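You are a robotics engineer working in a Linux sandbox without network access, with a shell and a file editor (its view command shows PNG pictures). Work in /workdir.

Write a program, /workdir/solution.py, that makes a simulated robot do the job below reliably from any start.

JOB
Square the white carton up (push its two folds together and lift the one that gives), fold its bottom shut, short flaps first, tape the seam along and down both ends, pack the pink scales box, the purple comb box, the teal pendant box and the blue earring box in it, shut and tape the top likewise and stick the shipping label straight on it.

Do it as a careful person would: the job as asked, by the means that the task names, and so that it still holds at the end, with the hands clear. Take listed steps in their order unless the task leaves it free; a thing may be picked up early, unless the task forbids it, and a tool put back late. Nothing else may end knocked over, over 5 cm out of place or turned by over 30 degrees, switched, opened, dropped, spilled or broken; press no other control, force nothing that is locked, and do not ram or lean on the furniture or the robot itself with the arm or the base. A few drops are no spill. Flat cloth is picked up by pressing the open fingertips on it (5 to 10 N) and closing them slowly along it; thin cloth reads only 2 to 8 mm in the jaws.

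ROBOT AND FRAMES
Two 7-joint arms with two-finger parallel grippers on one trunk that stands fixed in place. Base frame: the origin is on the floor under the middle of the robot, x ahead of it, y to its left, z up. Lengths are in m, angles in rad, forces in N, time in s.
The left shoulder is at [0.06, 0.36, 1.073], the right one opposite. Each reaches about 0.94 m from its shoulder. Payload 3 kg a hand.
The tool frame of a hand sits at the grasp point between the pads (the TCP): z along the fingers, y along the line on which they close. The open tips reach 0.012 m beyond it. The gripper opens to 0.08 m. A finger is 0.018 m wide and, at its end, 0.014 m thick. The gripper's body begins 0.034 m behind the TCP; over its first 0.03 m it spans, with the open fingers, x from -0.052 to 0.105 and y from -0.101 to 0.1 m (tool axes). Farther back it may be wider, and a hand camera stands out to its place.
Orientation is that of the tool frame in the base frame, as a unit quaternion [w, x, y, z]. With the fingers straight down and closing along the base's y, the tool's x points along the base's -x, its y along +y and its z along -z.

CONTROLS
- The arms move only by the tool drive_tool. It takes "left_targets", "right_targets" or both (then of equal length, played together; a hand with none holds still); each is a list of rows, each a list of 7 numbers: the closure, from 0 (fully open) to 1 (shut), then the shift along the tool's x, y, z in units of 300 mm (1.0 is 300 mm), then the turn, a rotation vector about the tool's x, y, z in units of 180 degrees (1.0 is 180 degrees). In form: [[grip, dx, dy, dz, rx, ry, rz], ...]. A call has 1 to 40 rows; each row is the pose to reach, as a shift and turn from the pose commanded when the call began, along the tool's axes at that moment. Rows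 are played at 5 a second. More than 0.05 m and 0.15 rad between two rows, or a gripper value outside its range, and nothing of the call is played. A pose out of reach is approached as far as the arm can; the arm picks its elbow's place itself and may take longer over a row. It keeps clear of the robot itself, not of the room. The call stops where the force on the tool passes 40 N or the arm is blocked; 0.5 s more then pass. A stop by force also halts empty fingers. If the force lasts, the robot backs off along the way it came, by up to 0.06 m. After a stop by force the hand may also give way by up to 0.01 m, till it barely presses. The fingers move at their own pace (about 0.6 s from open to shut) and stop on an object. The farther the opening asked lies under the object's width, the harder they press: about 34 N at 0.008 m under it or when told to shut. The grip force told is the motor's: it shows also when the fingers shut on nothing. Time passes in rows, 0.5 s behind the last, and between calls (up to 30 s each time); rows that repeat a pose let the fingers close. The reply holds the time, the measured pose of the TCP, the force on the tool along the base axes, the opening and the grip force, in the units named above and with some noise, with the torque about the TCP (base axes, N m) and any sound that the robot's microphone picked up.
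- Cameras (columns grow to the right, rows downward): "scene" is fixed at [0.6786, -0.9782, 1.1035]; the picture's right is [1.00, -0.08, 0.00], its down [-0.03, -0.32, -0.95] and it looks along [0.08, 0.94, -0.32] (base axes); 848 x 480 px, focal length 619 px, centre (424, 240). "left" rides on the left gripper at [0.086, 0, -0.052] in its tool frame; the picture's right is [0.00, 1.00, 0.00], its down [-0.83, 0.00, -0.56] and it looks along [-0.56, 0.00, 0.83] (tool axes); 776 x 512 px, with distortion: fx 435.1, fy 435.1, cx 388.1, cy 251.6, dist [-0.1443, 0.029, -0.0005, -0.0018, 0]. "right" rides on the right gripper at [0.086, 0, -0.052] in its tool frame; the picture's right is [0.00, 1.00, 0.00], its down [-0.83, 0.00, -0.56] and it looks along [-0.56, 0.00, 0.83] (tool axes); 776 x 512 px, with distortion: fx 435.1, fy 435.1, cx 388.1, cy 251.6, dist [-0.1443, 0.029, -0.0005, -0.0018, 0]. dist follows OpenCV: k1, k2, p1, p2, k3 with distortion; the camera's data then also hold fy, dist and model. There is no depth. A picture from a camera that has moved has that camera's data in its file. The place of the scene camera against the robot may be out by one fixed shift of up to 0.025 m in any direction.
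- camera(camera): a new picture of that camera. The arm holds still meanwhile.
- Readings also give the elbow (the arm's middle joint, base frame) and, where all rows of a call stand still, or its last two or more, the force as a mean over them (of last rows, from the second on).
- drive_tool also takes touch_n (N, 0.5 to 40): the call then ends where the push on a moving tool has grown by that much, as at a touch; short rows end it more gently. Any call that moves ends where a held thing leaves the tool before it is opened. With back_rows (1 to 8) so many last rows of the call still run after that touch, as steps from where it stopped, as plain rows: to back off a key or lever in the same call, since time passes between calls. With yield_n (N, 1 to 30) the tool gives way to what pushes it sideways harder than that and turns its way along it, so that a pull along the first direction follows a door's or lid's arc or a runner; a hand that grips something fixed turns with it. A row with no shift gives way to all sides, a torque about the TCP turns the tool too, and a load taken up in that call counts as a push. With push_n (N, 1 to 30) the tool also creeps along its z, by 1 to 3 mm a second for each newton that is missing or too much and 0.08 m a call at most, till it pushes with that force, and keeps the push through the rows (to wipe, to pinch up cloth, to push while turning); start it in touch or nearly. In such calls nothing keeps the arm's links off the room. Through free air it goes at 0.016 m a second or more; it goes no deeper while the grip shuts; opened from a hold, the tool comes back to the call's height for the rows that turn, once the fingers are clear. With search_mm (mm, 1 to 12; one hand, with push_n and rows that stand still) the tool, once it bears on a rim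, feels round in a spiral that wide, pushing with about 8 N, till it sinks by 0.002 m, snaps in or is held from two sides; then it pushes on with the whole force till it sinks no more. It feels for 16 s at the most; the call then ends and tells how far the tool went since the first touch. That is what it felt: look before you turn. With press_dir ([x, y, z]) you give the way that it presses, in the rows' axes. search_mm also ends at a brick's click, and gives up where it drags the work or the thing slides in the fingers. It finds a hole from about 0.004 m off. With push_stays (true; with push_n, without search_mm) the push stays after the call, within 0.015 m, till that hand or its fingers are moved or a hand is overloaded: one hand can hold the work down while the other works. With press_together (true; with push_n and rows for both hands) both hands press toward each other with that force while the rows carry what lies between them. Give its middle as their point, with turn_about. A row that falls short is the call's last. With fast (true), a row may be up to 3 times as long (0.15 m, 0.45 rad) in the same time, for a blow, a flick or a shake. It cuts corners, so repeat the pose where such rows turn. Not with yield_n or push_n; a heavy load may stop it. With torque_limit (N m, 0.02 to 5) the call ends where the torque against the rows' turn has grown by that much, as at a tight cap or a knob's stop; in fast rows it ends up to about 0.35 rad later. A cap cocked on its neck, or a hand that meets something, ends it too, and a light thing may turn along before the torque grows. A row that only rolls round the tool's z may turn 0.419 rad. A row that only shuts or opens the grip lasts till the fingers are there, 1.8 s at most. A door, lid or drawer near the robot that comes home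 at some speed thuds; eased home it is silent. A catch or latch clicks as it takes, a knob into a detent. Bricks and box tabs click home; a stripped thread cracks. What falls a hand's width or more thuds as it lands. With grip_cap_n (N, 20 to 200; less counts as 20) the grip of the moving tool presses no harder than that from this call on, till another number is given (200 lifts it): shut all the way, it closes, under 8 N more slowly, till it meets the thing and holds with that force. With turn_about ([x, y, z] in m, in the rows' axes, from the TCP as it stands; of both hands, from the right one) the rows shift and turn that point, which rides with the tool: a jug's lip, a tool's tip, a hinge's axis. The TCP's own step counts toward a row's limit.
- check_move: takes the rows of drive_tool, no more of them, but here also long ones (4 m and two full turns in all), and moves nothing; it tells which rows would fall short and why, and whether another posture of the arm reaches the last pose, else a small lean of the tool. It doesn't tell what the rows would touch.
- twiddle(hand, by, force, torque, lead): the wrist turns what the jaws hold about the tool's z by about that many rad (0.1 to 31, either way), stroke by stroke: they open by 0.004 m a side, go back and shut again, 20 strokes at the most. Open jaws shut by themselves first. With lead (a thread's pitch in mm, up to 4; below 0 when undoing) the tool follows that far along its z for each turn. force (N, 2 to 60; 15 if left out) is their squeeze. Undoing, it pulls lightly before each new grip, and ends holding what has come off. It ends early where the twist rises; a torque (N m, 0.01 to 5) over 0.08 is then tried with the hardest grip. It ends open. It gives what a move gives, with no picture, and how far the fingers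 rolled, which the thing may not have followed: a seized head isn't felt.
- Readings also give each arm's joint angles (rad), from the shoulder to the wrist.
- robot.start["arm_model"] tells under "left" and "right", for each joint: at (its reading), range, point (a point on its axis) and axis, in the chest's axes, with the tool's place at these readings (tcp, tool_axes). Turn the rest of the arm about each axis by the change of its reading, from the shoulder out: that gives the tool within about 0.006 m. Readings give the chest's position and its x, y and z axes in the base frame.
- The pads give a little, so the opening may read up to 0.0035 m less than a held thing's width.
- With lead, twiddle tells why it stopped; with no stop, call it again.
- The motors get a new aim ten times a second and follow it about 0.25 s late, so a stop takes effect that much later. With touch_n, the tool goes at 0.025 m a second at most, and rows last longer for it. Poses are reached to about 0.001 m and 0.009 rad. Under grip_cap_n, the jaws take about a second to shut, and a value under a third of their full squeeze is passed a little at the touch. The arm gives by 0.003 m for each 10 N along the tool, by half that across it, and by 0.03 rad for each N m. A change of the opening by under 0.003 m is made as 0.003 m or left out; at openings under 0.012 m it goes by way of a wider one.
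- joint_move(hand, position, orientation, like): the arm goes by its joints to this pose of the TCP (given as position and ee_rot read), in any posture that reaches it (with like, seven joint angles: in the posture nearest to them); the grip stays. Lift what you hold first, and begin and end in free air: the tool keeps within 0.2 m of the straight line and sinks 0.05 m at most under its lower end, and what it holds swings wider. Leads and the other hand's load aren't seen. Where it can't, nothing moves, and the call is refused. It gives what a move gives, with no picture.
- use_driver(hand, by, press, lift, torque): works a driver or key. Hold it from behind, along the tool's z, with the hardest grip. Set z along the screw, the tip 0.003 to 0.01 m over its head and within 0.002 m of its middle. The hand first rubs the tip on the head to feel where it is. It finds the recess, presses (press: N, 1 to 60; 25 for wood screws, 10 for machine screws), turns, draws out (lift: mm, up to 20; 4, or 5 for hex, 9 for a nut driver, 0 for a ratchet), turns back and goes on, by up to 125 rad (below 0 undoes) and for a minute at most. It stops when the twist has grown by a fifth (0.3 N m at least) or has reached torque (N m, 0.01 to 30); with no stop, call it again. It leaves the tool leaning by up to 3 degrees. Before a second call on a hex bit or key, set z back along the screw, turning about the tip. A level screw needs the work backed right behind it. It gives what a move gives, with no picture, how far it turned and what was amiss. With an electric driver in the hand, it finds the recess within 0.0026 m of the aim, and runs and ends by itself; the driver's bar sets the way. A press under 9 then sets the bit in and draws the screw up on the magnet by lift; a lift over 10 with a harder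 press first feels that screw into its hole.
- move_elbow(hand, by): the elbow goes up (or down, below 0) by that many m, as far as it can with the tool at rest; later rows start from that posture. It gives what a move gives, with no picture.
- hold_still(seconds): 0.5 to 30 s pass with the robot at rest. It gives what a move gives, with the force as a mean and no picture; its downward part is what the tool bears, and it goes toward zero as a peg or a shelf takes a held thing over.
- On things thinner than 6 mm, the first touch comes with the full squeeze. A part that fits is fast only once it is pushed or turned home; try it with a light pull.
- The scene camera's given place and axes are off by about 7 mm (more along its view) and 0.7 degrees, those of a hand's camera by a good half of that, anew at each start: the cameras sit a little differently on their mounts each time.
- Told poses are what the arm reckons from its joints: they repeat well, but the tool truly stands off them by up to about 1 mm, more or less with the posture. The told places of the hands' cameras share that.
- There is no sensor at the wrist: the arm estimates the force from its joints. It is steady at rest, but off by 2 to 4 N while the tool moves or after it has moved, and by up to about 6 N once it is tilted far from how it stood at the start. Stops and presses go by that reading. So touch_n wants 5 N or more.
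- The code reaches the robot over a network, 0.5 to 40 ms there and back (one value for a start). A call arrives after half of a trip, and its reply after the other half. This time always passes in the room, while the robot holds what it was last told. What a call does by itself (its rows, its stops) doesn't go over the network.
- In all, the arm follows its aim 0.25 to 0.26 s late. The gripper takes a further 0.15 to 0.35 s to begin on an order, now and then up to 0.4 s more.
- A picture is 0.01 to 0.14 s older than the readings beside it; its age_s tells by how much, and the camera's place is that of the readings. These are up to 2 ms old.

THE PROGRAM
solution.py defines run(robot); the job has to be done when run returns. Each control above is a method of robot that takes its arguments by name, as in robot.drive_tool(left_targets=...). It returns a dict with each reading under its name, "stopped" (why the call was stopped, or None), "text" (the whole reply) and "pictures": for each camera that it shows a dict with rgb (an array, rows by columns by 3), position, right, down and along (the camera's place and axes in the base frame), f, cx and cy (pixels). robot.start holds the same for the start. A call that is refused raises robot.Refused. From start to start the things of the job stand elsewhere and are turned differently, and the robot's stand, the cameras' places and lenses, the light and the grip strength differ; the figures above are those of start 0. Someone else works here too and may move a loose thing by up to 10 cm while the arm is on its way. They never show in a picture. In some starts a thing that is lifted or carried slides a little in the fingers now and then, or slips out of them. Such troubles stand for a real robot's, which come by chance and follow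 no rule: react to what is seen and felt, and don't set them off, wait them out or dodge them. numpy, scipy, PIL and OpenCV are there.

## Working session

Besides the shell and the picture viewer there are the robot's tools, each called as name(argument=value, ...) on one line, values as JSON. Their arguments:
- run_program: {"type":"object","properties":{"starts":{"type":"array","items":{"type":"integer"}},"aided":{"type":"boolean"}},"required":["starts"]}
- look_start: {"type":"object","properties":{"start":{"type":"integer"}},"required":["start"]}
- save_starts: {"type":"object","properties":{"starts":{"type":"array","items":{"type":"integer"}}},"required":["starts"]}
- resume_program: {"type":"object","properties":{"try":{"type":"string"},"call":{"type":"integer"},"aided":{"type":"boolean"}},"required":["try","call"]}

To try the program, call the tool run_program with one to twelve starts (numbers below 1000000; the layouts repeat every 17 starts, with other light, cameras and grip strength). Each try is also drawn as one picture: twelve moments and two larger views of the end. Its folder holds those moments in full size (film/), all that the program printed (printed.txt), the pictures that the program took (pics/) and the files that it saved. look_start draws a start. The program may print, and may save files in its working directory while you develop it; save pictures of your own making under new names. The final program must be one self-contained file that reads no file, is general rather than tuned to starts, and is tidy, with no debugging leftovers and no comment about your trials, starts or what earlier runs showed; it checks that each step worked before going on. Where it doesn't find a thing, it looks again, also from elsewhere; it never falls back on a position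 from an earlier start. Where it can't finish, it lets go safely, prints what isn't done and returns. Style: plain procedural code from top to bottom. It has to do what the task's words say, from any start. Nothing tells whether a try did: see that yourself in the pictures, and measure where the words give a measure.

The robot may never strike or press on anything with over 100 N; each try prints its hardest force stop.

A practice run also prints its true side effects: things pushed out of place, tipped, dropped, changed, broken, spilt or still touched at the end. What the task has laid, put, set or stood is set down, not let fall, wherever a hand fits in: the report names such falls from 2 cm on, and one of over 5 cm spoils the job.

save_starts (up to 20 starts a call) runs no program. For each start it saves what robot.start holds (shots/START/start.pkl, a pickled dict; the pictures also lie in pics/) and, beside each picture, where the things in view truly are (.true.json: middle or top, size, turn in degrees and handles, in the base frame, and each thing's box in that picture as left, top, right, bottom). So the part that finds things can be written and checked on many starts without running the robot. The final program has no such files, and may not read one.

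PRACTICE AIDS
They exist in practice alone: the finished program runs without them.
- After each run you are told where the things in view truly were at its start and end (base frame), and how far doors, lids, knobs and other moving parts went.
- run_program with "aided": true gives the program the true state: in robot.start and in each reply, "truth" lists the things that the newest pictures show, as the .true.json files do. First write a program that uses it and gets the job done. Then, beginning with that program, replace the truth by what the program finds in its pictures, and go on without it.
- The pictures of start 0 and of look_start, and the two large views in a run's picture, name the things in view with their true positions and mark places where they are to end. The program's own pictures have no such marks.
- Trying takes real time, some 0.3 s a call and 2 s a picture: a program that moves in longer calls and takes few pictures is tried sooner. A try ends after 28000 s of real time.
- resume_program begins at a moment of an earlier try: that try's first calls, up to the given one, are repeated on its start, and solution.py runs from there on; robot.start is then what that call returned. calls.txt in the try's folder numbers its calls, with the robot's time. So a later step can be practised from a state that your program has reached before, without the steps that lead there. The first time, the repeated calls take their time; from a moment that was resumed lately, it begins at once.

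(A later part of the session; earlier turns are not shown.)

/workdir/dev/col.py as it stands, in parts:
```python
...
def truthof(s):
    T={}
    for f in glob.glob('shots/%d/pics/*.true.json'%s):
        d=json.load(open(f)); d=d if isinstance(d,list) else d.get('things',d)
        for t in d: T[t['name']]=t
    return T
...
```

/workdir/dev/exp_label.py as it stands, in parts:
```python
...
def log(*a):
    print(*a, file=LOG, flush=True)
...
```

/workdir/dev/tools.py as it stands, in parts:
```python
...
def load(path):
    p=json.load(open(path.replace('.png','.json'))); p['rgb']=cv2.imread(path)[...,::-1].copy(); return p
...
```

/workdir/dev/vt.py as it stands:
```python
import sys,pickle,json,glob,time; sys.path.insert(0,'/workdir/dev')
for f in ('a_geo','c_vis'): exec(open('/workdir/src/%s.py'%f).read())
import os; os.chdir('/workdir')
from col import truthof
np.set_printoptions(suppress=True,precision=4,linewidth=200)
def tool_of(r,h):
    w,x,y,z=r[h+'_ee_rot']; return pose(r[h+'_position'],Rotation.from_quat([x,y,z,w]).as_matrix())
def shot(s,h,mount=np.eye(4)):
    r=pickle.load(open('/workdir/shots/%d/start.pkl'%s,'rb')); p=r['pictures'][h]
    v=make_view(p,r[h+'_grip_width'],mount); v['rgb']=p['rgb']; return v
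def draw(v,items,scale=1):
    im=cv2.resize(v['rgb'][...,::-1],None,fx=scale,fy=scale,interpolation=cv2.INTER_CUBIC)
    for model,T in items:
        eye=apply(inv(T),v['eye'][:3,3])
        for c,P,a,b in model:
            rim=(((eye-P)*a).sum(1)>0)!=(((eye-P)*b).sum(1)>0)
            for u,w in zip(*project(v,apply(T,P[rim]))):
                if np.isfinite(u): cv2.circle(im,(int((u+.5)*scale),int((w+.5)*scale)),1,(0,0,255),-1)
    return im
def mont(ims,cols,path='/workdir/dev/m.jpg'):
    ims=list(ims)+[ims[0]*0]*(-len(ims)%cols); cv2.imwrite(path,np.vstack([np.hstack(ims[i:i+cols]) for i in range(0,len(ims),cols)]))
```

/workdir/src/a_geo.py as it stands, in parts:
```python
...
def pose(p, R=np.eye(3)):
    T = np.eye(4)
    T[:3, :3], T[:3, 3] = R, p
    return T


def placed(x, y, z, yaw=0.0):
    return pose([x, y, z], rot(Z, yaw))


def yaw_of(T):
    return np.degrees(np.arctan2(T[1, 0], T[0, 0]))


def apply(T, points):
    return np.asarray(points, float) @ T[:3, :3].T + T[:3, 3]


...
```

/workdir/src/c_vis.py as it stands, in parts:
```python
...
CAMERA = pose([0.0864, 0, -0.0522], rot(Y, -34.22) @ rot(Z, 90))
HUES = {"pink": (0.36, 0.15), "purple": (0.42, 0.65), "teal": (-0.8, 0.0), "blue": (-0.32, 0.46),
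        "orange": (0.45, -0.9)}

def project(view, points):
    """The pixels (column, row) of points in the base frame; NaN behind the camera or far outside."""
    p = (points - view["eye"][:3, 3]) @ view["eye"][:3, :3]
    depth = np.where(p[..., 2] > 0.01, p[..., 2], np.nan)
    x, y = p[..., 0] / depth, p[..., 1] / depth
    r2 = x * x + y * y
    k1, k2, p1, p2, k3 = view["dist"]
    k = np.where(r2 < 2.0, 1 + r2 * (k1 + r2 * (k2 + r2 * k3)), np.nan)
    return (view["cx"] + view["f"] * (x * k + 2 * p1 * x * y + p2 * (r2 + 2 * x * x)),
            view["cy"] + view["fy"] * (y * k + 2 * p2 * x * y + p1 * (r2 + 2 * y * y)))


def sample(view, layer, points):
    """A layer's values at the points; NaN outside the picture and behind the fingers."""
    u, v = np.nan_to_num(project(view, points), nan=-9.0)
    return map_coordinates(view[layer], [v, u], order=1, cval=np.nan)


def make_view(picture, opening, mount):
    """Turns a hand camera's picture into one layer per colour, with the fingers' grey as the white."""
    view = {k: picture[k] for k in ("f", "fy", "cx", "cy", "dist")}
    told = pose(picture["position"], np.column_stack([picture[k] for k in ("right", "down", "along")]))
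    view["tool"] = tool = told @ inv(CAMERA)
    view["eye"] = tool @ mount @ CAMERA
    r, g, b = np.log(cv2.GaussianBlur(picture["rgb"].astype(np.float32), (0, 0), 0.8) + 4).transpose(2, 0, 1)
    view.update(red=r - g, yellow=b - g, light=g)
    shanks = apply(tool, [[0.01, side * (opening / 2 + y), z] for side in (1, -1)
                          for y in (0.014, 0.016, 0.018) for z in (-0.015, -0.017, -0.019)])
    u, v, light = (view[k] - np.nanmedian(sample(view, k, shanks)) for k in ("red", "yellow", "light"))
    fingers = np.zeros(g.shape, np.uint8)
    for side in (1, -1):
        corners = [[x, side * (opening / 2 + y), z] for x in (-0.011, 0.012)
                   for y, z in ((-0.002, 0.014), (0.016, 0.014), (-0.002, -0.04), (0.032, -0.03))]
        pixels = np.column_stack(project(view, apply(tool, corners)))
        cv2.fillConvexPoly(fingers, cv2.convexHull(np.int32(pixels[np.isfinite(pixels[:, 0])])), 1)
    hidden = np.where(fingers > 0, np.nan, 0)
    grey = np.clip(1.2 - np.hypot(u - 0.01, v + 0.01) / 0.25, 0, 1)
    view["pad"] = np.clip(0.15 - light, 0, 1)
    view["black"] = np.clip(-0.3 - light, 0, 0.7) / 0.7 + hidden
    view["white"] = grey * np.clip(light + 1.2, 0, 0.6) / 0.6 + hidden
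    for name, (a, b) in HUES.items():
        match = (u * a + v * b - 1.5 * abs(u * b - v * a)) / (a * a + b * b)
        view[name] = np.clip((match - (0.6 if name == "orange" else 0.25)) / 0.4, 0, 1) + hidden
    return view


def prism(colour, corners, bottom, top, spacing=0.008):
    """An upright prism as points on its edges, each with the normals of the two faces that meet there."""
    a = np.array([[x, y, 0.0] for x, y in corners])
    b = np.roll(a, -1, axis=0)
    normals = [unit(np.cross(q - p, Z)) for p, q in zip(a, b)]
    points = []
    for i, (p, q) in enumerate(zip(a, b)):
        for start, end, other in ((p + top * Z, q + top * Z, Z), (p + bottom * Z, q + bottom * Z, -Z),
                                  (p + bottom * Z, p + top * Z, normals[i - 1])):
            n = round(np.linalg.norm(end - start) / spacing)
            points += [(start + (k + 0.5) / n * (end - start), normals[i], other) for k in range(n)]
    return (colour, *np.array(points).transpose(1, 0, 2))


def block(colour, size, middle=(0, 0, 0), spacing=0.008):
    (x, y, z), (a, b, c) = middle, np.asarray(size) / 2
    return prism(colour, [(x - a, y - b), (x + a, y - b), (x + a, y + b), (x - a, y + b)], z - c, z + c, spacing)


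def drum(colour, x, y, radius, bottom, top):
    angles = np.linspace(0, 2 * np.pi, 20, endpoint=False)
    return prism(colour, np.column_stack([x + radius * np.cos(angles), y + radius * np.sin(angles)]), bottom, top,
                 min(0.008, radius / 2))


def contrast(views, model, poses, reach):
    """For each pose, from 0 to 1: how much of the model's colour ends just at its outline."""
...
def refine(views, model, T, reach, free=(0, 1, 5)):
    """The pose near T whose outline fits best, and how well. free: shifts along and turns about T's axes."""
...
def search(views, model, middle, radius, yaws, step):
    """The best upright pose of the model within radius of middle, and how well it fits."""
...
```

View /workdir/dev/m.jpg

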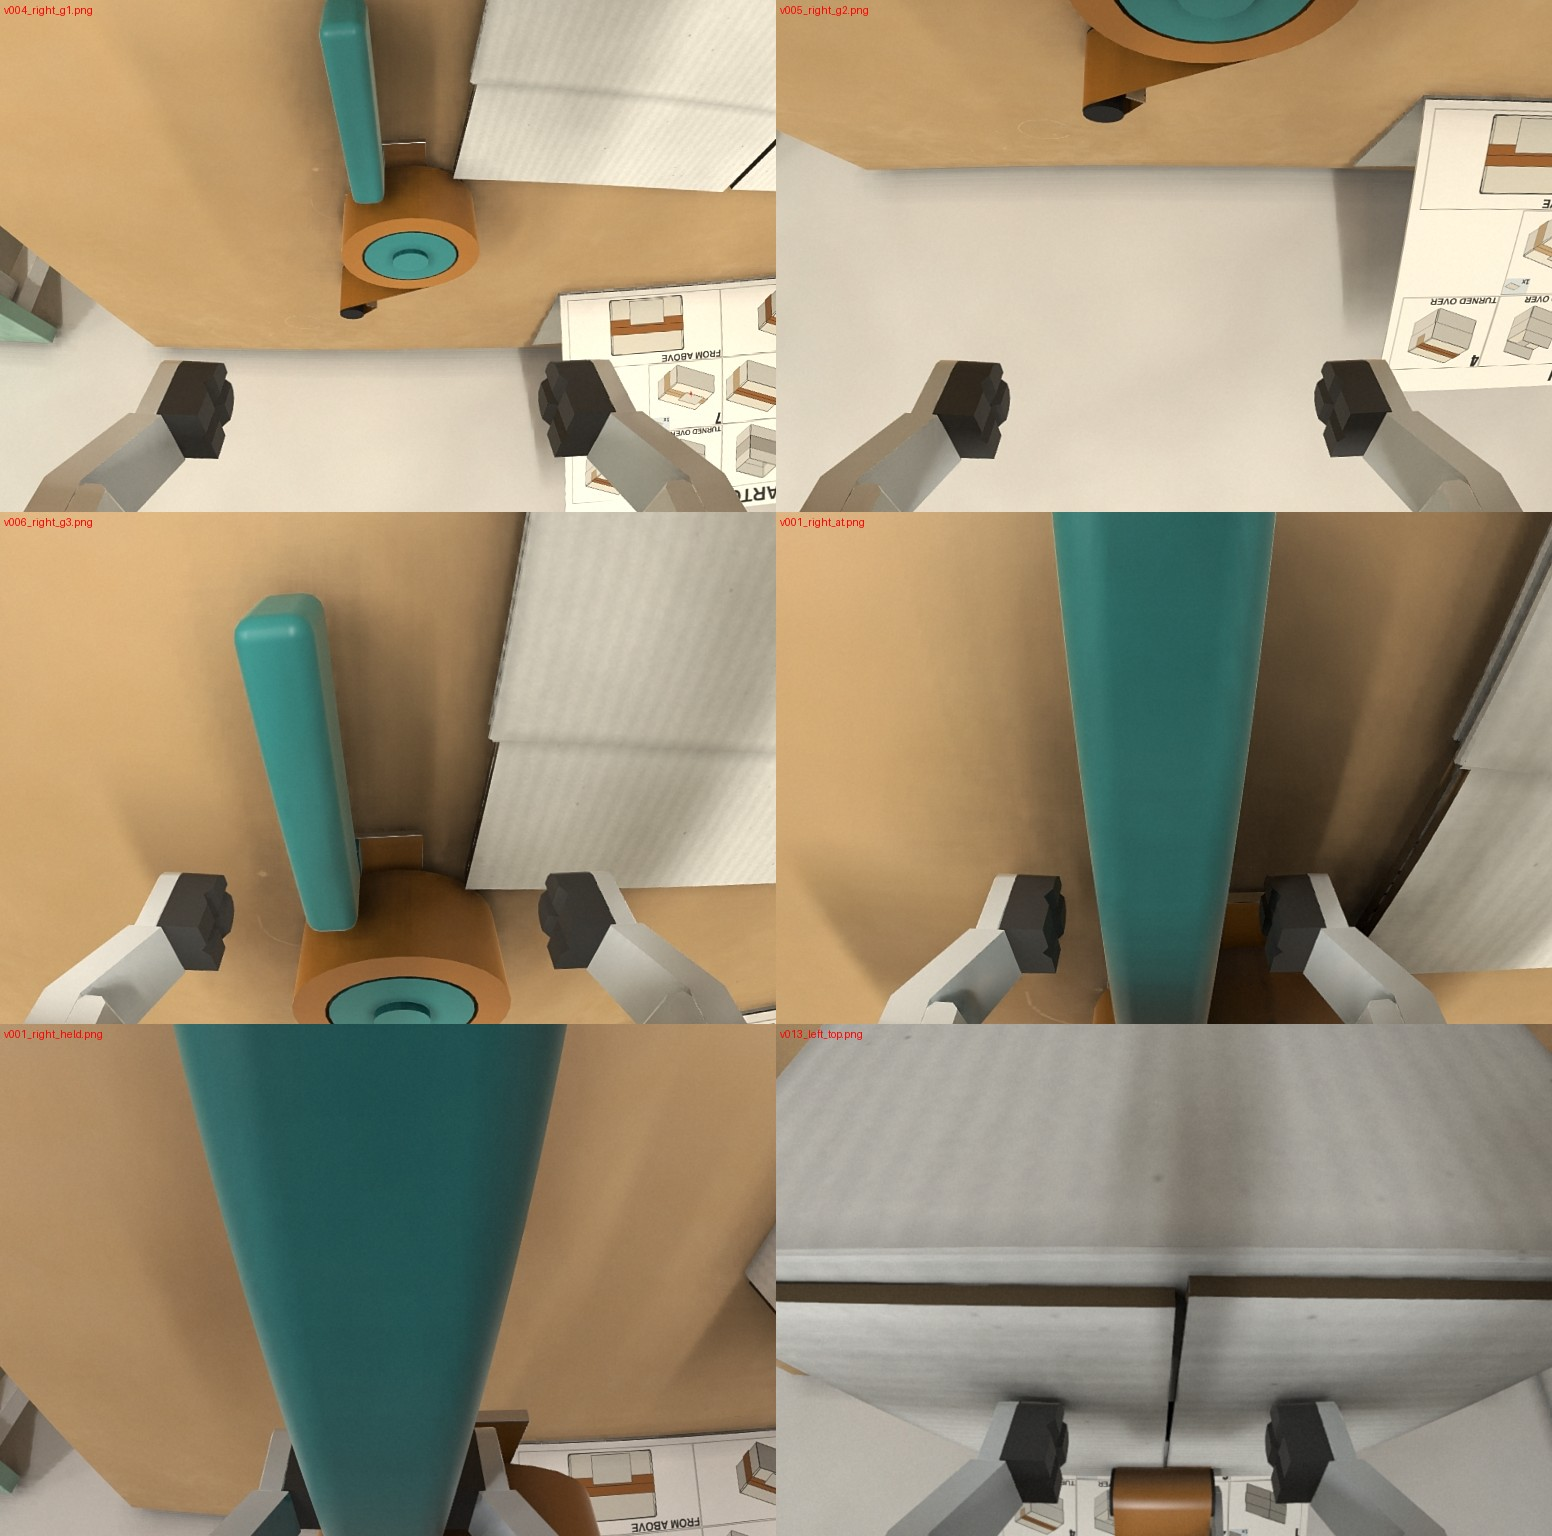

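```bash
cd /workdir; for r in 018 029 034 036 037 039; do echo "## $r"; sed -n '/^def run/,$p' runs/${r}_start9/solution.py; done; echo; cut -c1-220 runs/039_start9/log.txt | tail -28
```

```text
## 018
def run(robot):
    begin(robot)
    T = {t["name"]: t for t in robot.start["truth"]}
    c = np.array(T["white carton"]["centre"]); a = T["white carton"]["yaw"] + 90
    stand(square(pose([c[0], c[1], 0.74], rot(Z, a))), 0.65)
    K = S["K"]
    R = rot(Z, -90) @ DOWN
    move(right=K @ pose([0.10, -0.1, 0.14], R)); grip(right=0)
    def tip(phi, r=0.07):
        a = np.radians(phi)
        p = np.array([0.1218 - r * np.sin(a) + 0.002 * np.cos(a), -0.028, r * np.cos(a) + 0.002 * np.sin(a)])
        return K @ pose(p + [0.014, 0, 0.012], R)
    move(right=shift([0.015, 0, 0.035]) @ tip(0)); move(right=shift([0.015, 0, 0]) @ tip(0), hold=3); st("0", ["right"])
    for a in (15, 30, 45):
        move(right=[tip(p) for p in np.linspace(a - 15, a, 7)], hold=3, touch_n=10); st("%d" % a, ["right"]); truth("%d" % a)
## 029
def run(robot):
    begin(robot)
    K = pose([0.643, -0.145, 0.876], rot(Z, 1))
    move(left=flank(shift([0, 0, 0.15]) @ K, 0.2, 0, 0.02, 0)["left"])
    put_gun(pose([0.734, -0.476, 0.769], rot(Z, 2)))
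    move(right=[shift([0, 0, 0.15]) @ S["cmd"]["right"], flank(shift([0, 0, 0.15]) @ K, 0.16, 0, 0.02, 0)["right"]])
    quarter(K, [0.70, -0.145, 0.8635], 0, 0.02, 0, 0.03)
    K = pose([0.70, -0.145, 0.8635], np.eye(3))
    quarter(K, [0.645, -0.145, 0.7933], -0.037, 0.02, 20, 0.07)
## 034
def run(robot):
    begin(robot)
    K = pose([0.70, -0.145, 0.8635], np.eye(3)); end = [0.645, -0.145, 0.7933]
    tumble(K, end, lambda K, half: flank(K, half, -0.037, 0.02, 20), 0.0855)
    move(left=shift([0, 0.03, 0.15]) @ S["cmd"]["left"], right=shift([0, -0.03, 0.15]) @ S["cmd"]["right"]); truth("up")
    move(right=pose([0.55, -0.45, 1.05], DOWN), left=aim([0.64, 0.17, 0.93], [0.8, 0.17, 0.81], -Z)); truth("label", "left")
    move(left=aim([0.66, 0.27, 0.83], [0.8, 0.17, 0.81], -Z)); truth("label", "left")
    move(left=pose([0.6, 0.2, 1.05], DOWN))
## 036
def run(robot):
    begin(robot)
    K = pose([0.649, -0.146, 0.74], np.eye(3))
    y = pack(K, "pink scales box", (0.586, 0.123), -1, -0.005, 0.747, 0)
    y = pack(K, "purple comb box", (0.718, 0.169), -1, -0.005, 0.779, y)
    y = pack(K, "teal pendant box", (0.59, 0.364), 1, 0.028, 0.803, y)
    y = pack(K, "blue earring box", (0.723, 0.354), -1, -0.038, 0.803, y)
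    move(left=yawed([0.6, 0.0, 1.05], -90)); truth("end", "left")
## 037
def run(robot):
    begin(robot)
    K = pose([0.649, -0.146, 0.74], np.eye(3))
    move(left=swing(S["cmd"]["left"][:3, 3], [0.718, 0.169, 0.9], -90, -10))
    grip(left=0.03)
    move(left=yawed([0.718, 0.169, 0.79], -10), hold=2); st("above", ["left"])
    move(left=yawed([0.718, 0.169, 0.77], -10), step=0.003, touch_n=5); st("touch", ["left"])
    p = measured("left")[:3, 3]
    move(left=yawed(p - [0, 0, 0.0015], -10), hold=3); st("press", ["left"])
    move(left=yawed(p - [0.04, 0, 0.0015], -10), step=0.008, hold=3); st("drag", ["left"]); log(truth("drag", "left")["purple comb box"])
    move(left=yawed(p - [0.08, 0, 0.0015], 30), step=0.008, turn=0.06, hold=3); st("drag", ["left"]); log(truth("drag", "left")["purple comb box"])
    move(left=yawed(p - [0.08, 0, -0.15], 30)); log(truth("drag", "left")["purple comb box"])
    y = pack(K, "purple comb box", (0.64, 0.169), -1, -0.005, 0.776, 30)
    y = pack(K, "teal pendant box", (0.59, 0.364), 1, 0.028, 0.800, y)
    y = pack(K, "blue earring box", (0.723, 0.354), -1, -0.038, 0.800, y)
    move(left=yawed([0.6, 0.0, 1.05], -90)); truth("end", "left")
## 039
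def run(robot):
    begin(robot)
    K = pose([0.648, -0.147, 0.8457], np.eye(3))
    tape(K, pose([0.735, -0.474, 0.769], rot(Z, 2)))
    move(left=pose([0.6, -0.1, 1.05], DOWN)); truth("end", "left")

[ 0.1332 -0.001  -0.0508]
up t580 | l [0.5811, -0.1458, 0.8601] F [-1.8, 1.6, 7.5] w 0.0498 | r [0.8127, -0.1478, 1.0358] F [3.1, -1.4, -4.2] w 0.0220 heard: rip
  #5 up [0.648, -0.061, 0.792] yaw 1.0 tilt 90 Bb=90.1 Bt=89.5 fb=90.1 ft=89.3 lb=89.8 lt=89.7 lw=91.0 rt=89.7 gun [0.831, -0.147, 0.986] -8.0 90
edge t583 | l [0.5811, -0.1458, 0.8598] F [-0.9, 1.7, 6.7] w 0.0498 | r [0.749, -0.1474, 1.0507] F [0.4, -1.7, 2.9] w 0.0220 heard: rip
  #6 edge [0.648, -0.061, 0.792] yaw 1.0 tilt 90 Bb=90.1 Bt=89.6 fb=90.1 ft=89.8 lb=89.8 lt=89.7 lw=91.0 rt=89.7 gun [0.778, -0.147, 1.007] -1.0 90
top t586 | l [0.5811, -0.1458, 0.8593] F [-0.8, 1.2, 5.6] w 0.0498 | r [0.7033, -0.1473, 1.0503] F [1.0, -3.0, 2.3] w 0.0220 heard: rip, rip
  #7 top [0.648, -0.061, 0.792] yaw 1.0 tilt 90 Bb=90.1 Bt=90.2 fb=90.1 ft=90.2 lb=89.8 lt=90.0 lw=91.0 rt=90.0 gun [0.733, -0.147, 1.006] 0.0 90
off t590 | l [0.5815, 0.014, 0.9101] F [0.7, 0.4, -1.2] w 0.0500 | r [0.7033, -0.1472, 1.0503] F [0.8, -2.9, 2.8] w 0.0220
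  #8 off [0.648, -0.061, 0.792] yaw 1.0 tilt 90 Bt=90.2 fb=90.1 ft=90.3 lb=89.8 lt=90.0 lw=91.0 rb=89.8 rt=90.0 gun [0.733, -0.147, 1.006] 0.0 90
side t598 | l [0.6475, -0.0848, 0.8594] F [-5.0, 3.4, 14.1] w 0.0798 | r [0.7023, -0.1472, 1.0501] F [0.5, -2.4, 2.8] w 0.0220
  #9 side [0.648, -0.061, 0.792] yaw 1.0 tilt 90 Bb=90.1 Bt=90.2 fb=90.1 ft=90.3 lb=89.8 lt=90.0 lw=91.0 rt=90.0 gun [0.732, -0.147, 1.006] -1.0 90
top t604 | l [0.6476, -0.0848, 0.8594] F [-4.9, 3.3, 14.1] w 0.0798 | r [0.5666, -0.1471, 1.0322] F [-0.1, -2.5, 1.4] w 0.0218 heard: rip, rip, rip, rip
  #10 top [0.649, -0.061, 0.792] yaw 1.0 tilt 90 Bb=90.0 Bt=90.2 fb=90.1 ft=90.3 lb=89.8 lt=90.0 lw=91.0 rt=90.0 gun [0.609, -0.147, 1.001] 0.0 90
top t612 | l [0.6476, -0.0848, 0.8594] F [-4.6, 3.3, 14.2] w 0.0799 | r [0.4161, -0.1472, 1.0151] F [-0.2, -0.8, 2.2] w 0.0218 heard: rip, rip, rip, rip
edge t616 | r [0.392, -0.1465, 0.9922] F [0.5, -2.1, -4.1] w 0.0220
in t618 | r [0.3913, -0.147, 0.9879] F [-3.4, -1.8, -3.5] w 0.0220 heard: rip
down t622 | l [0.6486, -0.0849, 0.8595] F [-0.9, 1.7, 13.0] w 0.0799 | r [0.3918, -0.1465, 0.9356] F [-5.4, -2.2, -3.2] w 0.0221 heard: rip, snap, rip
  #11 down [0.65, -0.061, 0.792] yaw 1.0 tilt 90 Bb=90.0 Bt=90.2 fb=90.0 ft=90.3 lb=89.7 lt=90.0 lw=91.0 rt=90.0 gun [0.441, -0.146, 0.915] 0.0 90
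cut 45 t624 | l [0.6486, -0.0849, 0.8595] F [-1.0, 1.5, 13.0] w 0.0799 | r [0.4038, -0.1472, 0.9462] F [-2.0, -2.1, -4.5] w 0.0221
cut 40 t625 | l [0.6486, -0.0849, 0.8595] F [-1.0, 1.6, 13.0] w 0.0799 | r [0.4178, -0.147, 0.9553] F [-3.9, -3.0, -4.4] w 0.0221 heard: snap
  #12 cut [0.65, -0.061, 0.792] yaw 1.0 tilt 90 Bb=90.0 Bt=90.2 fb=90.0 ft=90.3 lb=89.7 lt=90.0 lw=91.0 rt=90.0 gun [0.463, -0.147, 0.927] 0.0 90
away t635 | l [0.6486, -0.0849, 0.8595] F [-1.1, 1.8, 13.1] w 0.0799 | r [0.4418, -0.347, 1.0883] F [-0.6, -2.5, -2.3] w 0.0221
  #13 away [0.65, -0.061, 0.792] yaw 1.0 tilt 90 Bb=90.0 Bt=90.2 fb=90.0 ft=90.3 lb=89.7 lt=90.0 lw=91.0 rt=90.0 gun [0.475, -0.347, 1.047] 0.0 90
above t647 | r [0.6854, -0.4926, 0.7842] F [0.8, 0.2, -1.0] w 0.0220
down t650 | r [0.685, -0.4931, 0.7694] F [0.5, 0.2, -0.8] w 0.0220 stopped in row 10 (right hand): the force on the tool changed by as much as was asked; the commanded pose now lies on the row's line, as far along as 
  #14 gun [0.65, -0.061, 0.792] yaw 1.0 tilt 90 Bb=90.0 Bt=90.2 fb=90.0 ft=90.3 lb=89.7 lt=90.0 lw=91.0 rt=90.0 gun [0.735, -0.474, 0.769] 2.0 0
  #15 end [0.65, -0.061, 0.792] yaw 1.0 tilt 90 Bb=90.0 Bt=90.2 fb=90.0 ft=90.3 lb=89.7 lt=90.0 lw=91.0 rt=90.0 gun [0.735, -0.474, 0.769] 2.0 0
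  #16 end [0.65, -0.061, 0.792] yaw 1.0 tilt 90 Bb=90.0 Bt=90.2 ft=90.3 lb=89.7 lt=90.0 lw=91.0 rt=90.0 gun [0.735, -0.474, 0.769] 2.0 0
```

```bash
cd /workdir; cat >> dev/vt.py <<'EOF'
def runview(f,mount=np.eye(4),w=0.08):
    j=json.load(open(f.replace('.png','.json'))); j['rgb']=cv2.imread(f.replace('.json','.png'))[...,::-1].copy()
    v=make_view(j,w,mount); v['rgb']=j['rgb']; v['truth']={t['name']:t for t in j.get('truth') or []}; return v
EOF
cd dev; cat > t.py <<'EOF'
from vt import *
def pads(w):
    E=[]
    for s in (1,-1):
        for k in np.linspace(0,1,6):
            E+=[([0.0088,s*(w/2+0.003+0.004*k),0.008],X,Z),([-0.0088,s*(w/2+0.001+0.005*k),-0.007],-X,-Z),
            ([0.0088,s*(w/2+0.0091),0.012*k-0.006],X,s*Y),([0.013*k-0.007,s*(w/2+0.0083),-0.007],-Z,s*Y)]
    E=np.array(E,float); E[:,0]+=[0.0008,0,0.0014]
    return [('pad',*E.transpose(1,0,2))]
def calib(v):
    a=np.arange(-.012,.0121,.0015)
    G=np.array([v['tool']@pose([x,y,z]) for x in a for y in a for z in a]); T=G[contrast([v],pads(.08),G,.0015).argmax()]
    T,sc=refine([v],pads(.08),T,0.0015,(0,1,2,3)); return inv(T)@v['tool'],sc
M={(s,h):calib(shot(s,h))[0] for s in range(37) for h in ('left','right')}; pickle.dump(M,open('dev/mounts.pkl','wb'))
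V=[runview(f,M[0,'right']) for f in sorted(glob.glob('runs/004_start0/v00[456]*.png'))]
G=placed(.855,-.553,.769,4)
def gunm(p):
    p=p/1000
    return [block('teal',(p[1]-p[0],p[2],2*p[3]),((p[0]+p[1])/2,p[4],0)),drum('teal',p[5],p[6],p[7],p[8]-.0001,p[8]),drum('orange',p[5],p[6],p[9],-p[10],p[10]),drum('black',p[11],p[12],.011,.0249,.025)]
p=np.array([-153,-33,22,17,-16.5,36,9.5,38,25,53,24,142.5,-51.5])
for part in gunm(p): print(part[0],[contrast([v],[part],G[None],.002).round(2) for v in V])
T,sc=refine(V,gunm(p),G,.004); print((inv(G)@T)[:3,3],yaw_of(T),sc)
q=minimize(lambda q:-contrast(V,gunm(q),T[None],.002)[0],p,method='Powell',options=dict(xtol=.01,ftol=1e-4)); print(q.x.round(1),q.fun)
mont([draw(v,[(gunm(q.x),T)]) for v in V[::2]]+[np.uint8(np.nan_to_num(np.dstack([v['white'],v['teal']+v['black'],v['orange']])).clip(0,1)*255) for v in V[::2]],2)
EOF
python3 t.py
```

```text
teal [array([0.43]), array([0.]), array([0.18])]
teal [array([0.96]), array([0.67]), array([0.74])]
orange [array([-0.02]), array([-0.17]), array([0.06])]
black [array([0.77]), array([0.72]), array([0.])]
[-0.0006  0.0013  0.    ] 3.0958076440701556 0.25332348333873134
[-147.6  -21.    16.1   14.   -20.3   37.1    8.5   38.4   24.6   50.4   23.9  144.2  -51.3] -0.6214471150558473
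```

View /workdir/dev/m.jpg

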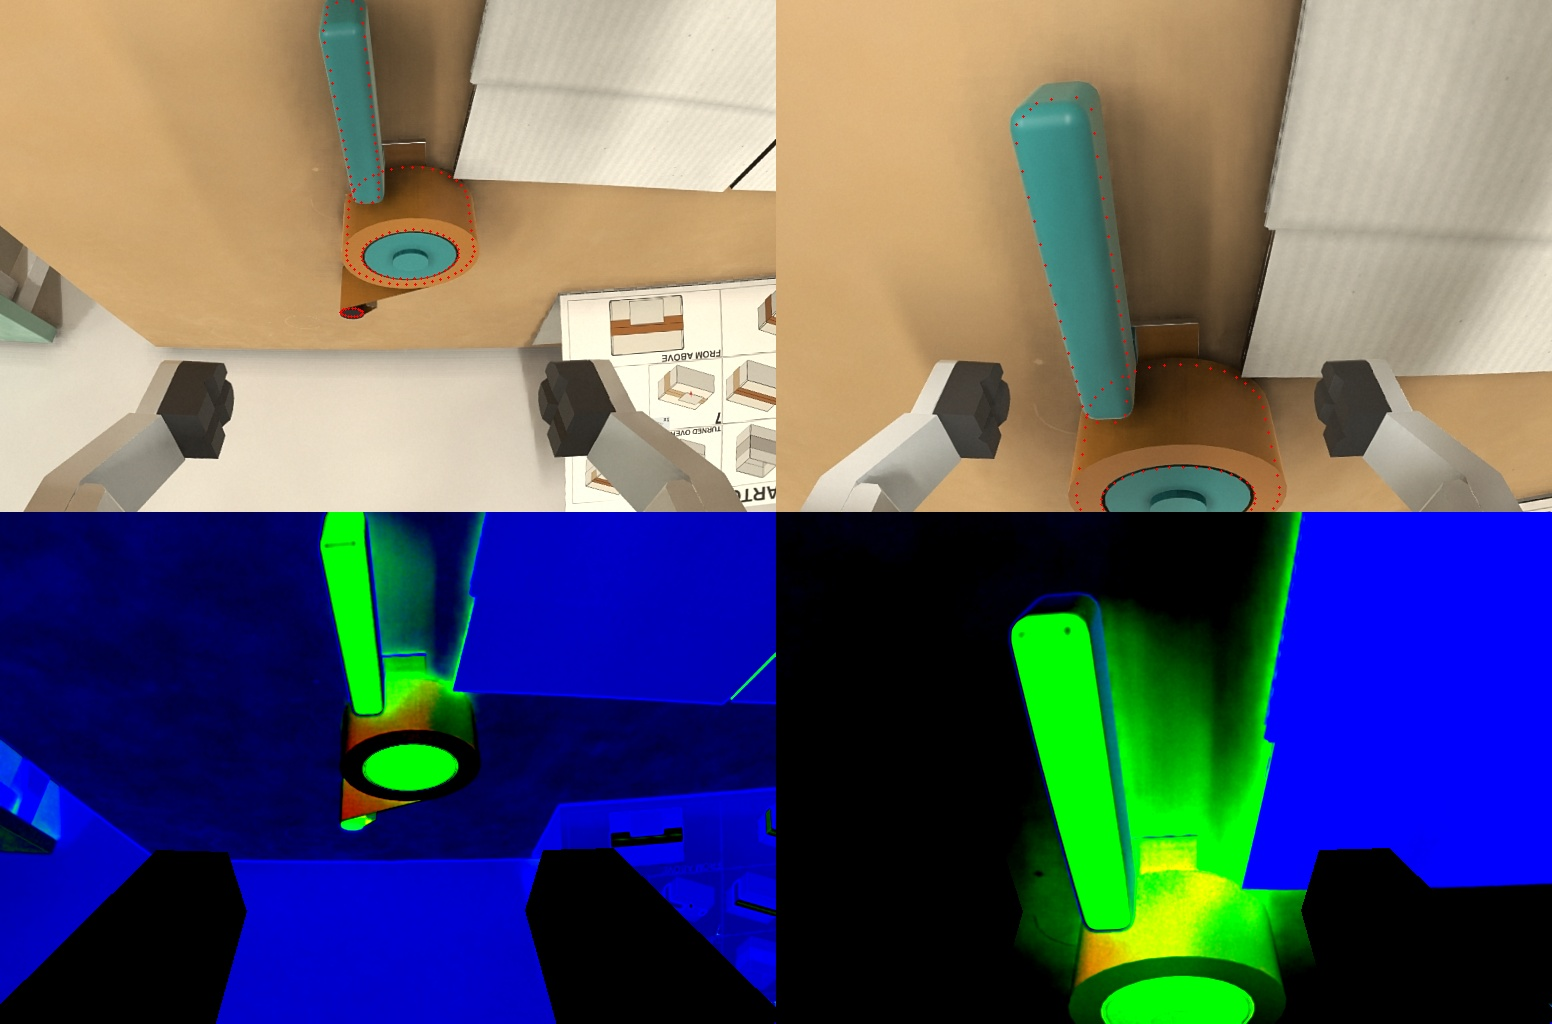

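```bash
cd /workdir/dev; cat > t.py <<'EOF'
from vt import *
def tab(v,P):
    return [np.nanmedian(sample(v,k,np.array(P))).round(2) for k in ('red','yellow','light')]
g=np.array([(a,b,0) for a in np.linspace(-.01,.01,5) for b in np.linspace(-.01,.01,5)])
V=[('start',shot(9,'left'))]+[(f[5:],runview(f)) for f in sorted(glob.glob('runs/036_start9/v*left*.png'))[:14]+sorted(glob.glob('runs/034_start9/v*left*.png'))+sorted(glob.glob('runs/043_start9/v*left*.png'))[:4]]
for n,v in V:
    print(n[:30],[tab(v,g+p) for p in ([.66,.26,.74],[.8,.29,.74])],np.round(v['rgb'].mean()))
V=[('start',shot(0,'right'))]+[(f[5:],runview(f)) for f in sorted(glob.glob('runs/004_start0/v*right*.png'))]
for n,v in V:
    print(n[:30],[tab(v,g+p) for p in ([.76,-.66,.74],[.8,-.42,.753],[.9,-.4,.74])],np.round(v['rgb'].mean()))
v=V[-1][1]
for k in ('red','yellow','light'): print(v[k][250,255:365:5].round(2))
EOF
python3 t.py 2>/dev/null | sed 's/np.float32//g; s/np.float64//g'
```

```text
start [[(0.2), (-0.33), (4.77)], [(0.21), (-0.32), (4.71)]] 109.0
036_start9/v001_left_look.png [[(0.22), (-0.33), (4.73)], [(0.21), (-0.32), (4.63)]] 116.0
036_start9/v002_left_look.png [[(0.22), (-0.33), (4.7)], [(0.21), (-0.32), (4.57)]] 109.0
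036_start9/v003_left_look.png [[(0.21), (-0.33), (4.65)], [(0.21), (-0.32), (4.56)]] 106.0
036_start9/v004_left_look.png [[(0.22), (-0.33), (4.65)], [(0.2), (-0.31), (4.63)]] 109.0
036_start9/v005_left_look.png [[(0.21), (-0.33), (4.62)], [(0.03), (-0.04), (5.03)]] 113.0
036_start9/v008_left_in.png [[(nan), (nan), (nan)], [(nan), (nan), (nan)]] 77.0
036_start9/v009_left_out.png [[(nan), (nan), (nan)], [(nan), (nan), (nan)]] 90.0
036_start9/v010_left_look.png [[(0.19), (-0.32), (4.79)], [(0.21), (-0.32), (4.57)]] 105.0
036_start9/v011_left_look.png [[(nan), (nan), (nan)], [(nan), (nan), (nan)]] 113.0
036_start9/v012_left_look.png [[(nan), (nan), (nan)], [(nan), (nan), (nan)]] 124.0
036_start9/v013_left_look.png [[(nan), (nan), (nan)], [(nan), (nan), (nan)]] 113.0
036_start9/v014_left_look.png [[(nan), (nan), (nan)], [(nan), (nan), (nan)]] 103.0
036_start9/v017_left_in.png [[(nan), (nan), (nan)], [(nan), (nan), (nan)]] 77.0
036_start9/v018_left_out.png [[(nan), (nan), (nan)], [(nan), (nan), (nan)]] 95.0
034_start9/v005_left_label.png [[(nan), (nan), (nan)], [(0.21), (-0.33), (4.37)]] 98.0
034_start9/v006_left_label.png [[(nan), (nan), (nan)], [(0.21), (-0.32), (4.49)]] 123.0
043_start9/v001_left_half.png [[(nan), (nan), (nan)], [(nan), (nan), (nan)]] 101.0
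043_start9/v002_left_grip.png [[(nan), (nan), (nan)], [(nan), (nan), (nan)]] 109.0
043_start9/v003_left_peel.png [[(nan), (nan), (nan)], [(nan), (nan), (nan)]] 150.0
043_start9/v004_left_over.png [[(nan), (nan), (nan)], [(nan), (nan), (nan)]] 175.0
start [[(0.21), (-0.38), (5.07)], [(0.04), (-0.09), (5.41)], [(0.21), (-0.38), (5.02)]] 141.0
004_start0/v004_right_g1.png [[(0.21), (-0.39), (5.09)], [(0.04), (-0.1), (5.39)], [(0.21), (-0.38), (5.1)]] 167.0
004_start0/v005_right_g2.png [[(nan), (nan), (nan)], [(nan), (nan), (nan)], [(nan), (nan), (nan)]] 174.0
004_start0/v006_right_g3.png [[(0.21), (-0.38), (5.17)], [(0.05), (-0.13), (5.1)], [(0.03), (-0.08), (5.21)]] 142.0
[ 0.22  0.22 -0.43 -0.76 -0.77 -0.77 -0.76 -0.74 -0.73 -0.73 -0.71 -0.71 -0.68 -0.64 -0.59 -0.46 -0.14 -0.1   0.15  0.22  0.22  0.21]
[-0.36 -0.36 -0.1  -0.06 -0.06 -0.06 -0.06 -0.06 -0.06 -0.06 -0.07 -0.06 -0.07 -0.08 -0.09 -0.12 -0.19 -0.21 -0.34 -0.37 -0.38 -0.39]
[4.9  4.88 4.99 4.99 4.98 4.94 4.92 4.9  4.89 4.86 4.84 4.82 4.77 4.69 4.59 4.51 4.62 4.56 4.23 4.21 4.25 4.3 ]
```

```bash
cd /workdir; python3 - <<'EOF'
s=open('src/c_vis.py').read()
a=s.index('HUES = {'); b=s.index('\n\ndef project')
s=s[:a]+'''# Each hue begins at one colour and is full at another; colours are log(red / green), log(blue / green).
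HUES = {"pink": ((0.09, 0.04), (0.23, 0.1)), "purple": ((0.105, 0.16), (0.27, 0.42)),
        "teal": ((0.12, -0.28), (-0.16, -0.19)), "blue": ((-0.08, 0.115), (-0.21, 0.3)),
        "brown": ((0.1, -0.2), (0.22, -0.44))}
'''+s[b:]
a=s.index('def make_view'); b=s.index('\n\ndef prism')
s=s[:a]+'''def make_view(picture, opening, camera):
    """Turns a hand camera's picture into one layer per colour. The fingers' grey, as first seen, is the white."""
    view = {k: picture[k] for k in ("f", "fy", "cx", "cy", "dist")}
    told = pose(picture["position"], np.column_stack([picture[k] for k in ("right", "down", "along")]))
    view["tool"] = tool = told @ inv(CAMERA)
    view["eye"] = tool @ camera["mount"] @ CAMERA
    r, g, b = np.log(cv2.GaussianBlur(picture["rgb"].astype(np.float32), (0, 0), 0.8) + 4).transpose(2, 0, 1)
    view.update(red=r - g, yellow=b - g, light=g)
    shanks = apply(tool, [[0.01, side * (opening / 2 + y), z] for side in (1, -1)
                          for y in (0.014, 0.016, 0.018) for z in (-0.015, -0.017, -0.019)])
    u, v, light = (view[k] - camera.setdefault(k, np.nanmedian(sample(view, k, shanks)))
                   for k in ("red", "yellow", "light"))
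    fingers = np.zeros(g.shape, np.uint8)
    for side in (1, -1):
        corners = [[x, side * (opening / 2 + y), z] for x in (-0.011, 0.012)
                   for y, z in ((-0.002, 0.012), (0.016, 0.012), (-0.002, -0.04), (0.032, -0.03))]
        pixels = np.column_stack(project(view, apply(tool, corners)))
        cv2.fillConvexPoly(fingers, cv2.convexHull(np.int32(pixels[np.isfinite(pixels[:, 0])])), 1)
    hidden = np.where(fingers > 0, np.nan, 0)
    grey = np.clip(1.2 - np.hypot(u - 0.01, v + 0.01) / 0.25, 0, 1)
    view["pad"] = np.clip(0.15 - light, 0, 1)
    view["black"] = np.clip(-0.3 - light, 0, 0.7) / 0.7 + hidden
    view["white"] = grey * np.clip(light + 1.2, 0, 0.6) / 0.6 + hidden
    for name, (begin, full) in HUES.items():
        (a, b), du, dv = np.subtract(full, begin), u - begin[0], v - begin[1]
        view[name] = np.clip((du * a + dv * b - 1.5 * abs(du * b - dv * a)) / (a * a + b * b), 0, 1) + hidden
    return view
'''+s[b:]
s+='''

def calibrate(pictures, opening):
    """Finds how a hand's camera sits on its mount from the edges of the dark finger pads."""
    camera = {"mount": np.eye(4)}
    views = [make_view(picture, opening, camera) for picture in pictures]
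    view = dict(views[0], pad=np.min([view["pad"] for view in views], axis=0))
    edges = [(np.multiply([x, opening / 2 + y, z], [1, side, 1]), first, second)
             for side in (1, -1) for k in np.linspace(0, 1, 6)
             for x, y, z, first, second in ((0.0096, 0.003 + 0.004 * k, 0.0094, X, Z),
                                            (-0.008, 0.001 + 0.005 * k, -0.0056, -X, -Z),
                                            (0.0096, 0.0091, 0.012 * k - 0.0046, X, side * Y),
                                            (0.013 * k - 0.0062, 0.0083, -0.0056, -Z, side * Y))]
    pads = [("pad", *np.array(edges).transpose(1, 0, 2))]
    steps = np.arange(-0.0135, 0.014, 0.0015)
    poses = np.array([view["tool"] @ pose([x, y, z]) for x in steps for y in steps for z in steps])
    seen, _ = refine([view], pads, poses[contrast([view], pads, poses, 0.0015).argmax()], 0.0015, (0, 1, 2, 3))
    camera = {"mount": inv(seen) @ view["tool"]}
    make_view(pictures[0], opening, camera)
    return camera
'''
open('src/c_vis.py','w').write(s)
s=open('dev/vt.py').read()
s=s.replace("mount=np.eye(4)","cam=None")
s=s.replace("v=make_view(p,r[h+'_grip_width'],mount)","v=make_view(p,r[h+'_grip_width'],cam or calib(s,h))").replace("make_view(j,w,mount)","make_view(j,w,cam or calib(int(f.split('start')[1].split('/')[0]),'left' if '_left_' in f else 'right'))")
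s+='''
CAL=pickle.load(open('dev/cal.pkl','rb')) if os.path.exists('dev/cal.pkl') else {}
def calib(s,h):
    if (s,h) not in CAL:
        r=pickle.load(open('/workdir/shots/%d/start.pkl'%s,'rb')); CAL[s,h]=calibrate([r['pictures'][h]],r[h+'_grip_width']); pickle.dump(CAL,open('dev/cal.pkl','wb'))
    return CAL[s,h]
'''
open('dev/vt.py','w').write(s)
EOF
cd dev; cat > t.py <<'EOF'
from vt import *
V=[runview(f) for f in sorted(glob.glob('runs/004_start0/v00[456]*.png'))]
G=placed(.855,-.553,.769,4)
def gunm(p):
    p=p/1000
    return [block('teal',(p[1]-p[0],p[2],2*p[3]),((p[0]+p[1])/2,p[4],0),.006),drum('teal',p[5],p[6],p[7],p[8]-.0001,p[8])]
p=np.array([-151,-35,20,15,-16.5,36,9.5,38,25])
T,sc=refine(V,gunm(p),G,.004); print((inv(G)@T)[:3,3],yaw_of(T),sc)
q=minimize(lambda q:-contrast(V,gunm(q),T[None],.002)[0],p,method='Nelder-Mead',options=dict(initial_simplex=p+np.vstack([np.zeros(9),np.eye(9)*2]),xatol=.05)); print(q.x.round(1),q.fun)
ims=[draw(v,[(gunm(q.x),T)]) for v in V[::2]]
GUN=gunm(q.x)
FLAT=[block('white',(.274,.41,.008))]
for s in range(17):
    T=truthof(s); V=[shot(s,h) for h in ('left','right')]; t0=time.time()
    F,a=search(V,FLAT,np.array([.7,-.2,.749]),.2,range(-40,41,5),.012)
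    c=T['white carton']; C=placed(*c['centre'],c['yaw']+90)
    G,b=search(V,GUN,np.array([.75,-.55,.769]),.25,range(0,360,10),.01)
    print(s,'%.1fs flat'%(time.time()-t0),F[:2,3].round(3),round(yaw_of(F),1),(inv(C)@F)[:2,3]*1000,round(yaw_of(inv(C)@F),1),round(a,2),'gun',G[:2,3].round(3),round(yaw_of(G)),round(b,2))
    if s in (2,15): ims.append(draw(V[1],[(FLAT,F),(GUN,G)]))
mont(ims,2)
EOF
python3 t.py
```

```text
[-0.0001 -0.      0.    ] 3.7346046463642777 0.6734007884829781
[-152.3  -31.2   18.6   16.5  -17.9   33.6    9.2   36.4   26.3] -0.941230984544736
0 1.8s flat [ 0.718 -0.303] -1.7 [  2.3984 -85.7274] 1.3 0.79 gun [ 0.857 -0.553] 4 0.52
1 1.7s flat [ 0.726 -0.281] 4.2 [  0.165  -86.3939] 0.2 0.74 gun [ 0.837 -0.615] -20 0.42
2 1.9s flat [ 0.689 -0.288] -14.2 [ -2.5826 -92.2999] -0.2 0.49 gun [ 0.806 -0.52 ] 7 0.67
3 1.9s flat [ 0.723 -0.151] 13.5 [ -0.3267 -84.9882] 0.5 0.68 gun [ 0.855 -0.453] 9 0.57
4 1.8s flat [ 0.727 -0.149] 20.3 [ -0.5351 -82.4114] 0.3 0.76 gun [ 0.811 -0.485] -6 0.76
5 1.7s flat [ 0.696 -0.16 ] 18.1 [ -2.1532 -85.066 ] 1.1 0.75 gun [ 0.776 -0.512] -15 0.37
6 1.8s flat [ 0.744 -0.242] 19.3 [  1.2666 -85.2004] 1.3 0.83 gun [ 0.75  -0.549] 14 0.59
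7 1.8s flat [ 0.722 -0.22 ] 12.6 [ -3.538  -82.6432] 1.6 0.75 gun [ 0.847 -0.53 ] -6 0.79
8 1.8s flat [ 0.71  -0.271] -4.0 [ -0.636  -87.4799] 1.0 0.87 gun [ 0.77  -0.588] 22 0.59
9 1.8s flat [ 0.726 -0.153] 1.0 [  0.9322 -88.3771] 1.0 0.83 gun [ 0.735 -0.474] 3 0.64
10 1.7s flat [ 0.716 -0.289] -2.8 [ -2.4471 -88.0316] 1.2 0.82 gun [ 0.73  -0.573] 2 0.63
11 1.6s flat [ 0.725 -0.31 ] 12.3 [ -4.8498 -87.6545] 0.3 0.82 gun [ 0.719 -0.614] -12 0.7
12 1.7s flat [ 0.685 -0.269] -3.3 [  1.3214 -85.7059] 0.7 0.89 gun [ 0.797 -0.56 ] -5 0.69
13 1.8s flat [ 0.721 -0.253] 1.3 [ -4.2036 -87.7975] 1.3 0.72 gun [ 0.732 -0.575] 3 0.56
14 0.7s flat [ 0.72  -0.131] -0.9 [-5.3021 33.9405] -0.9 0.13 gun [ 0.75 -0.55] 0 0.0
15 1.7s flat [ 0.75  -0.253] 8.6 [ -1.9299 -88.3012] 1.6 0.76 gun [ 0.796 -0.516] 5 0.79
16 1.7s flat [ 0.729 -0.214] 16.8 [ -0.2956 -86.4296] 1.8 0.74 gun [ 0.622 -0.531] -175 0.59<string>:40: RuntimeWarning: All-NaN slice encountered
```

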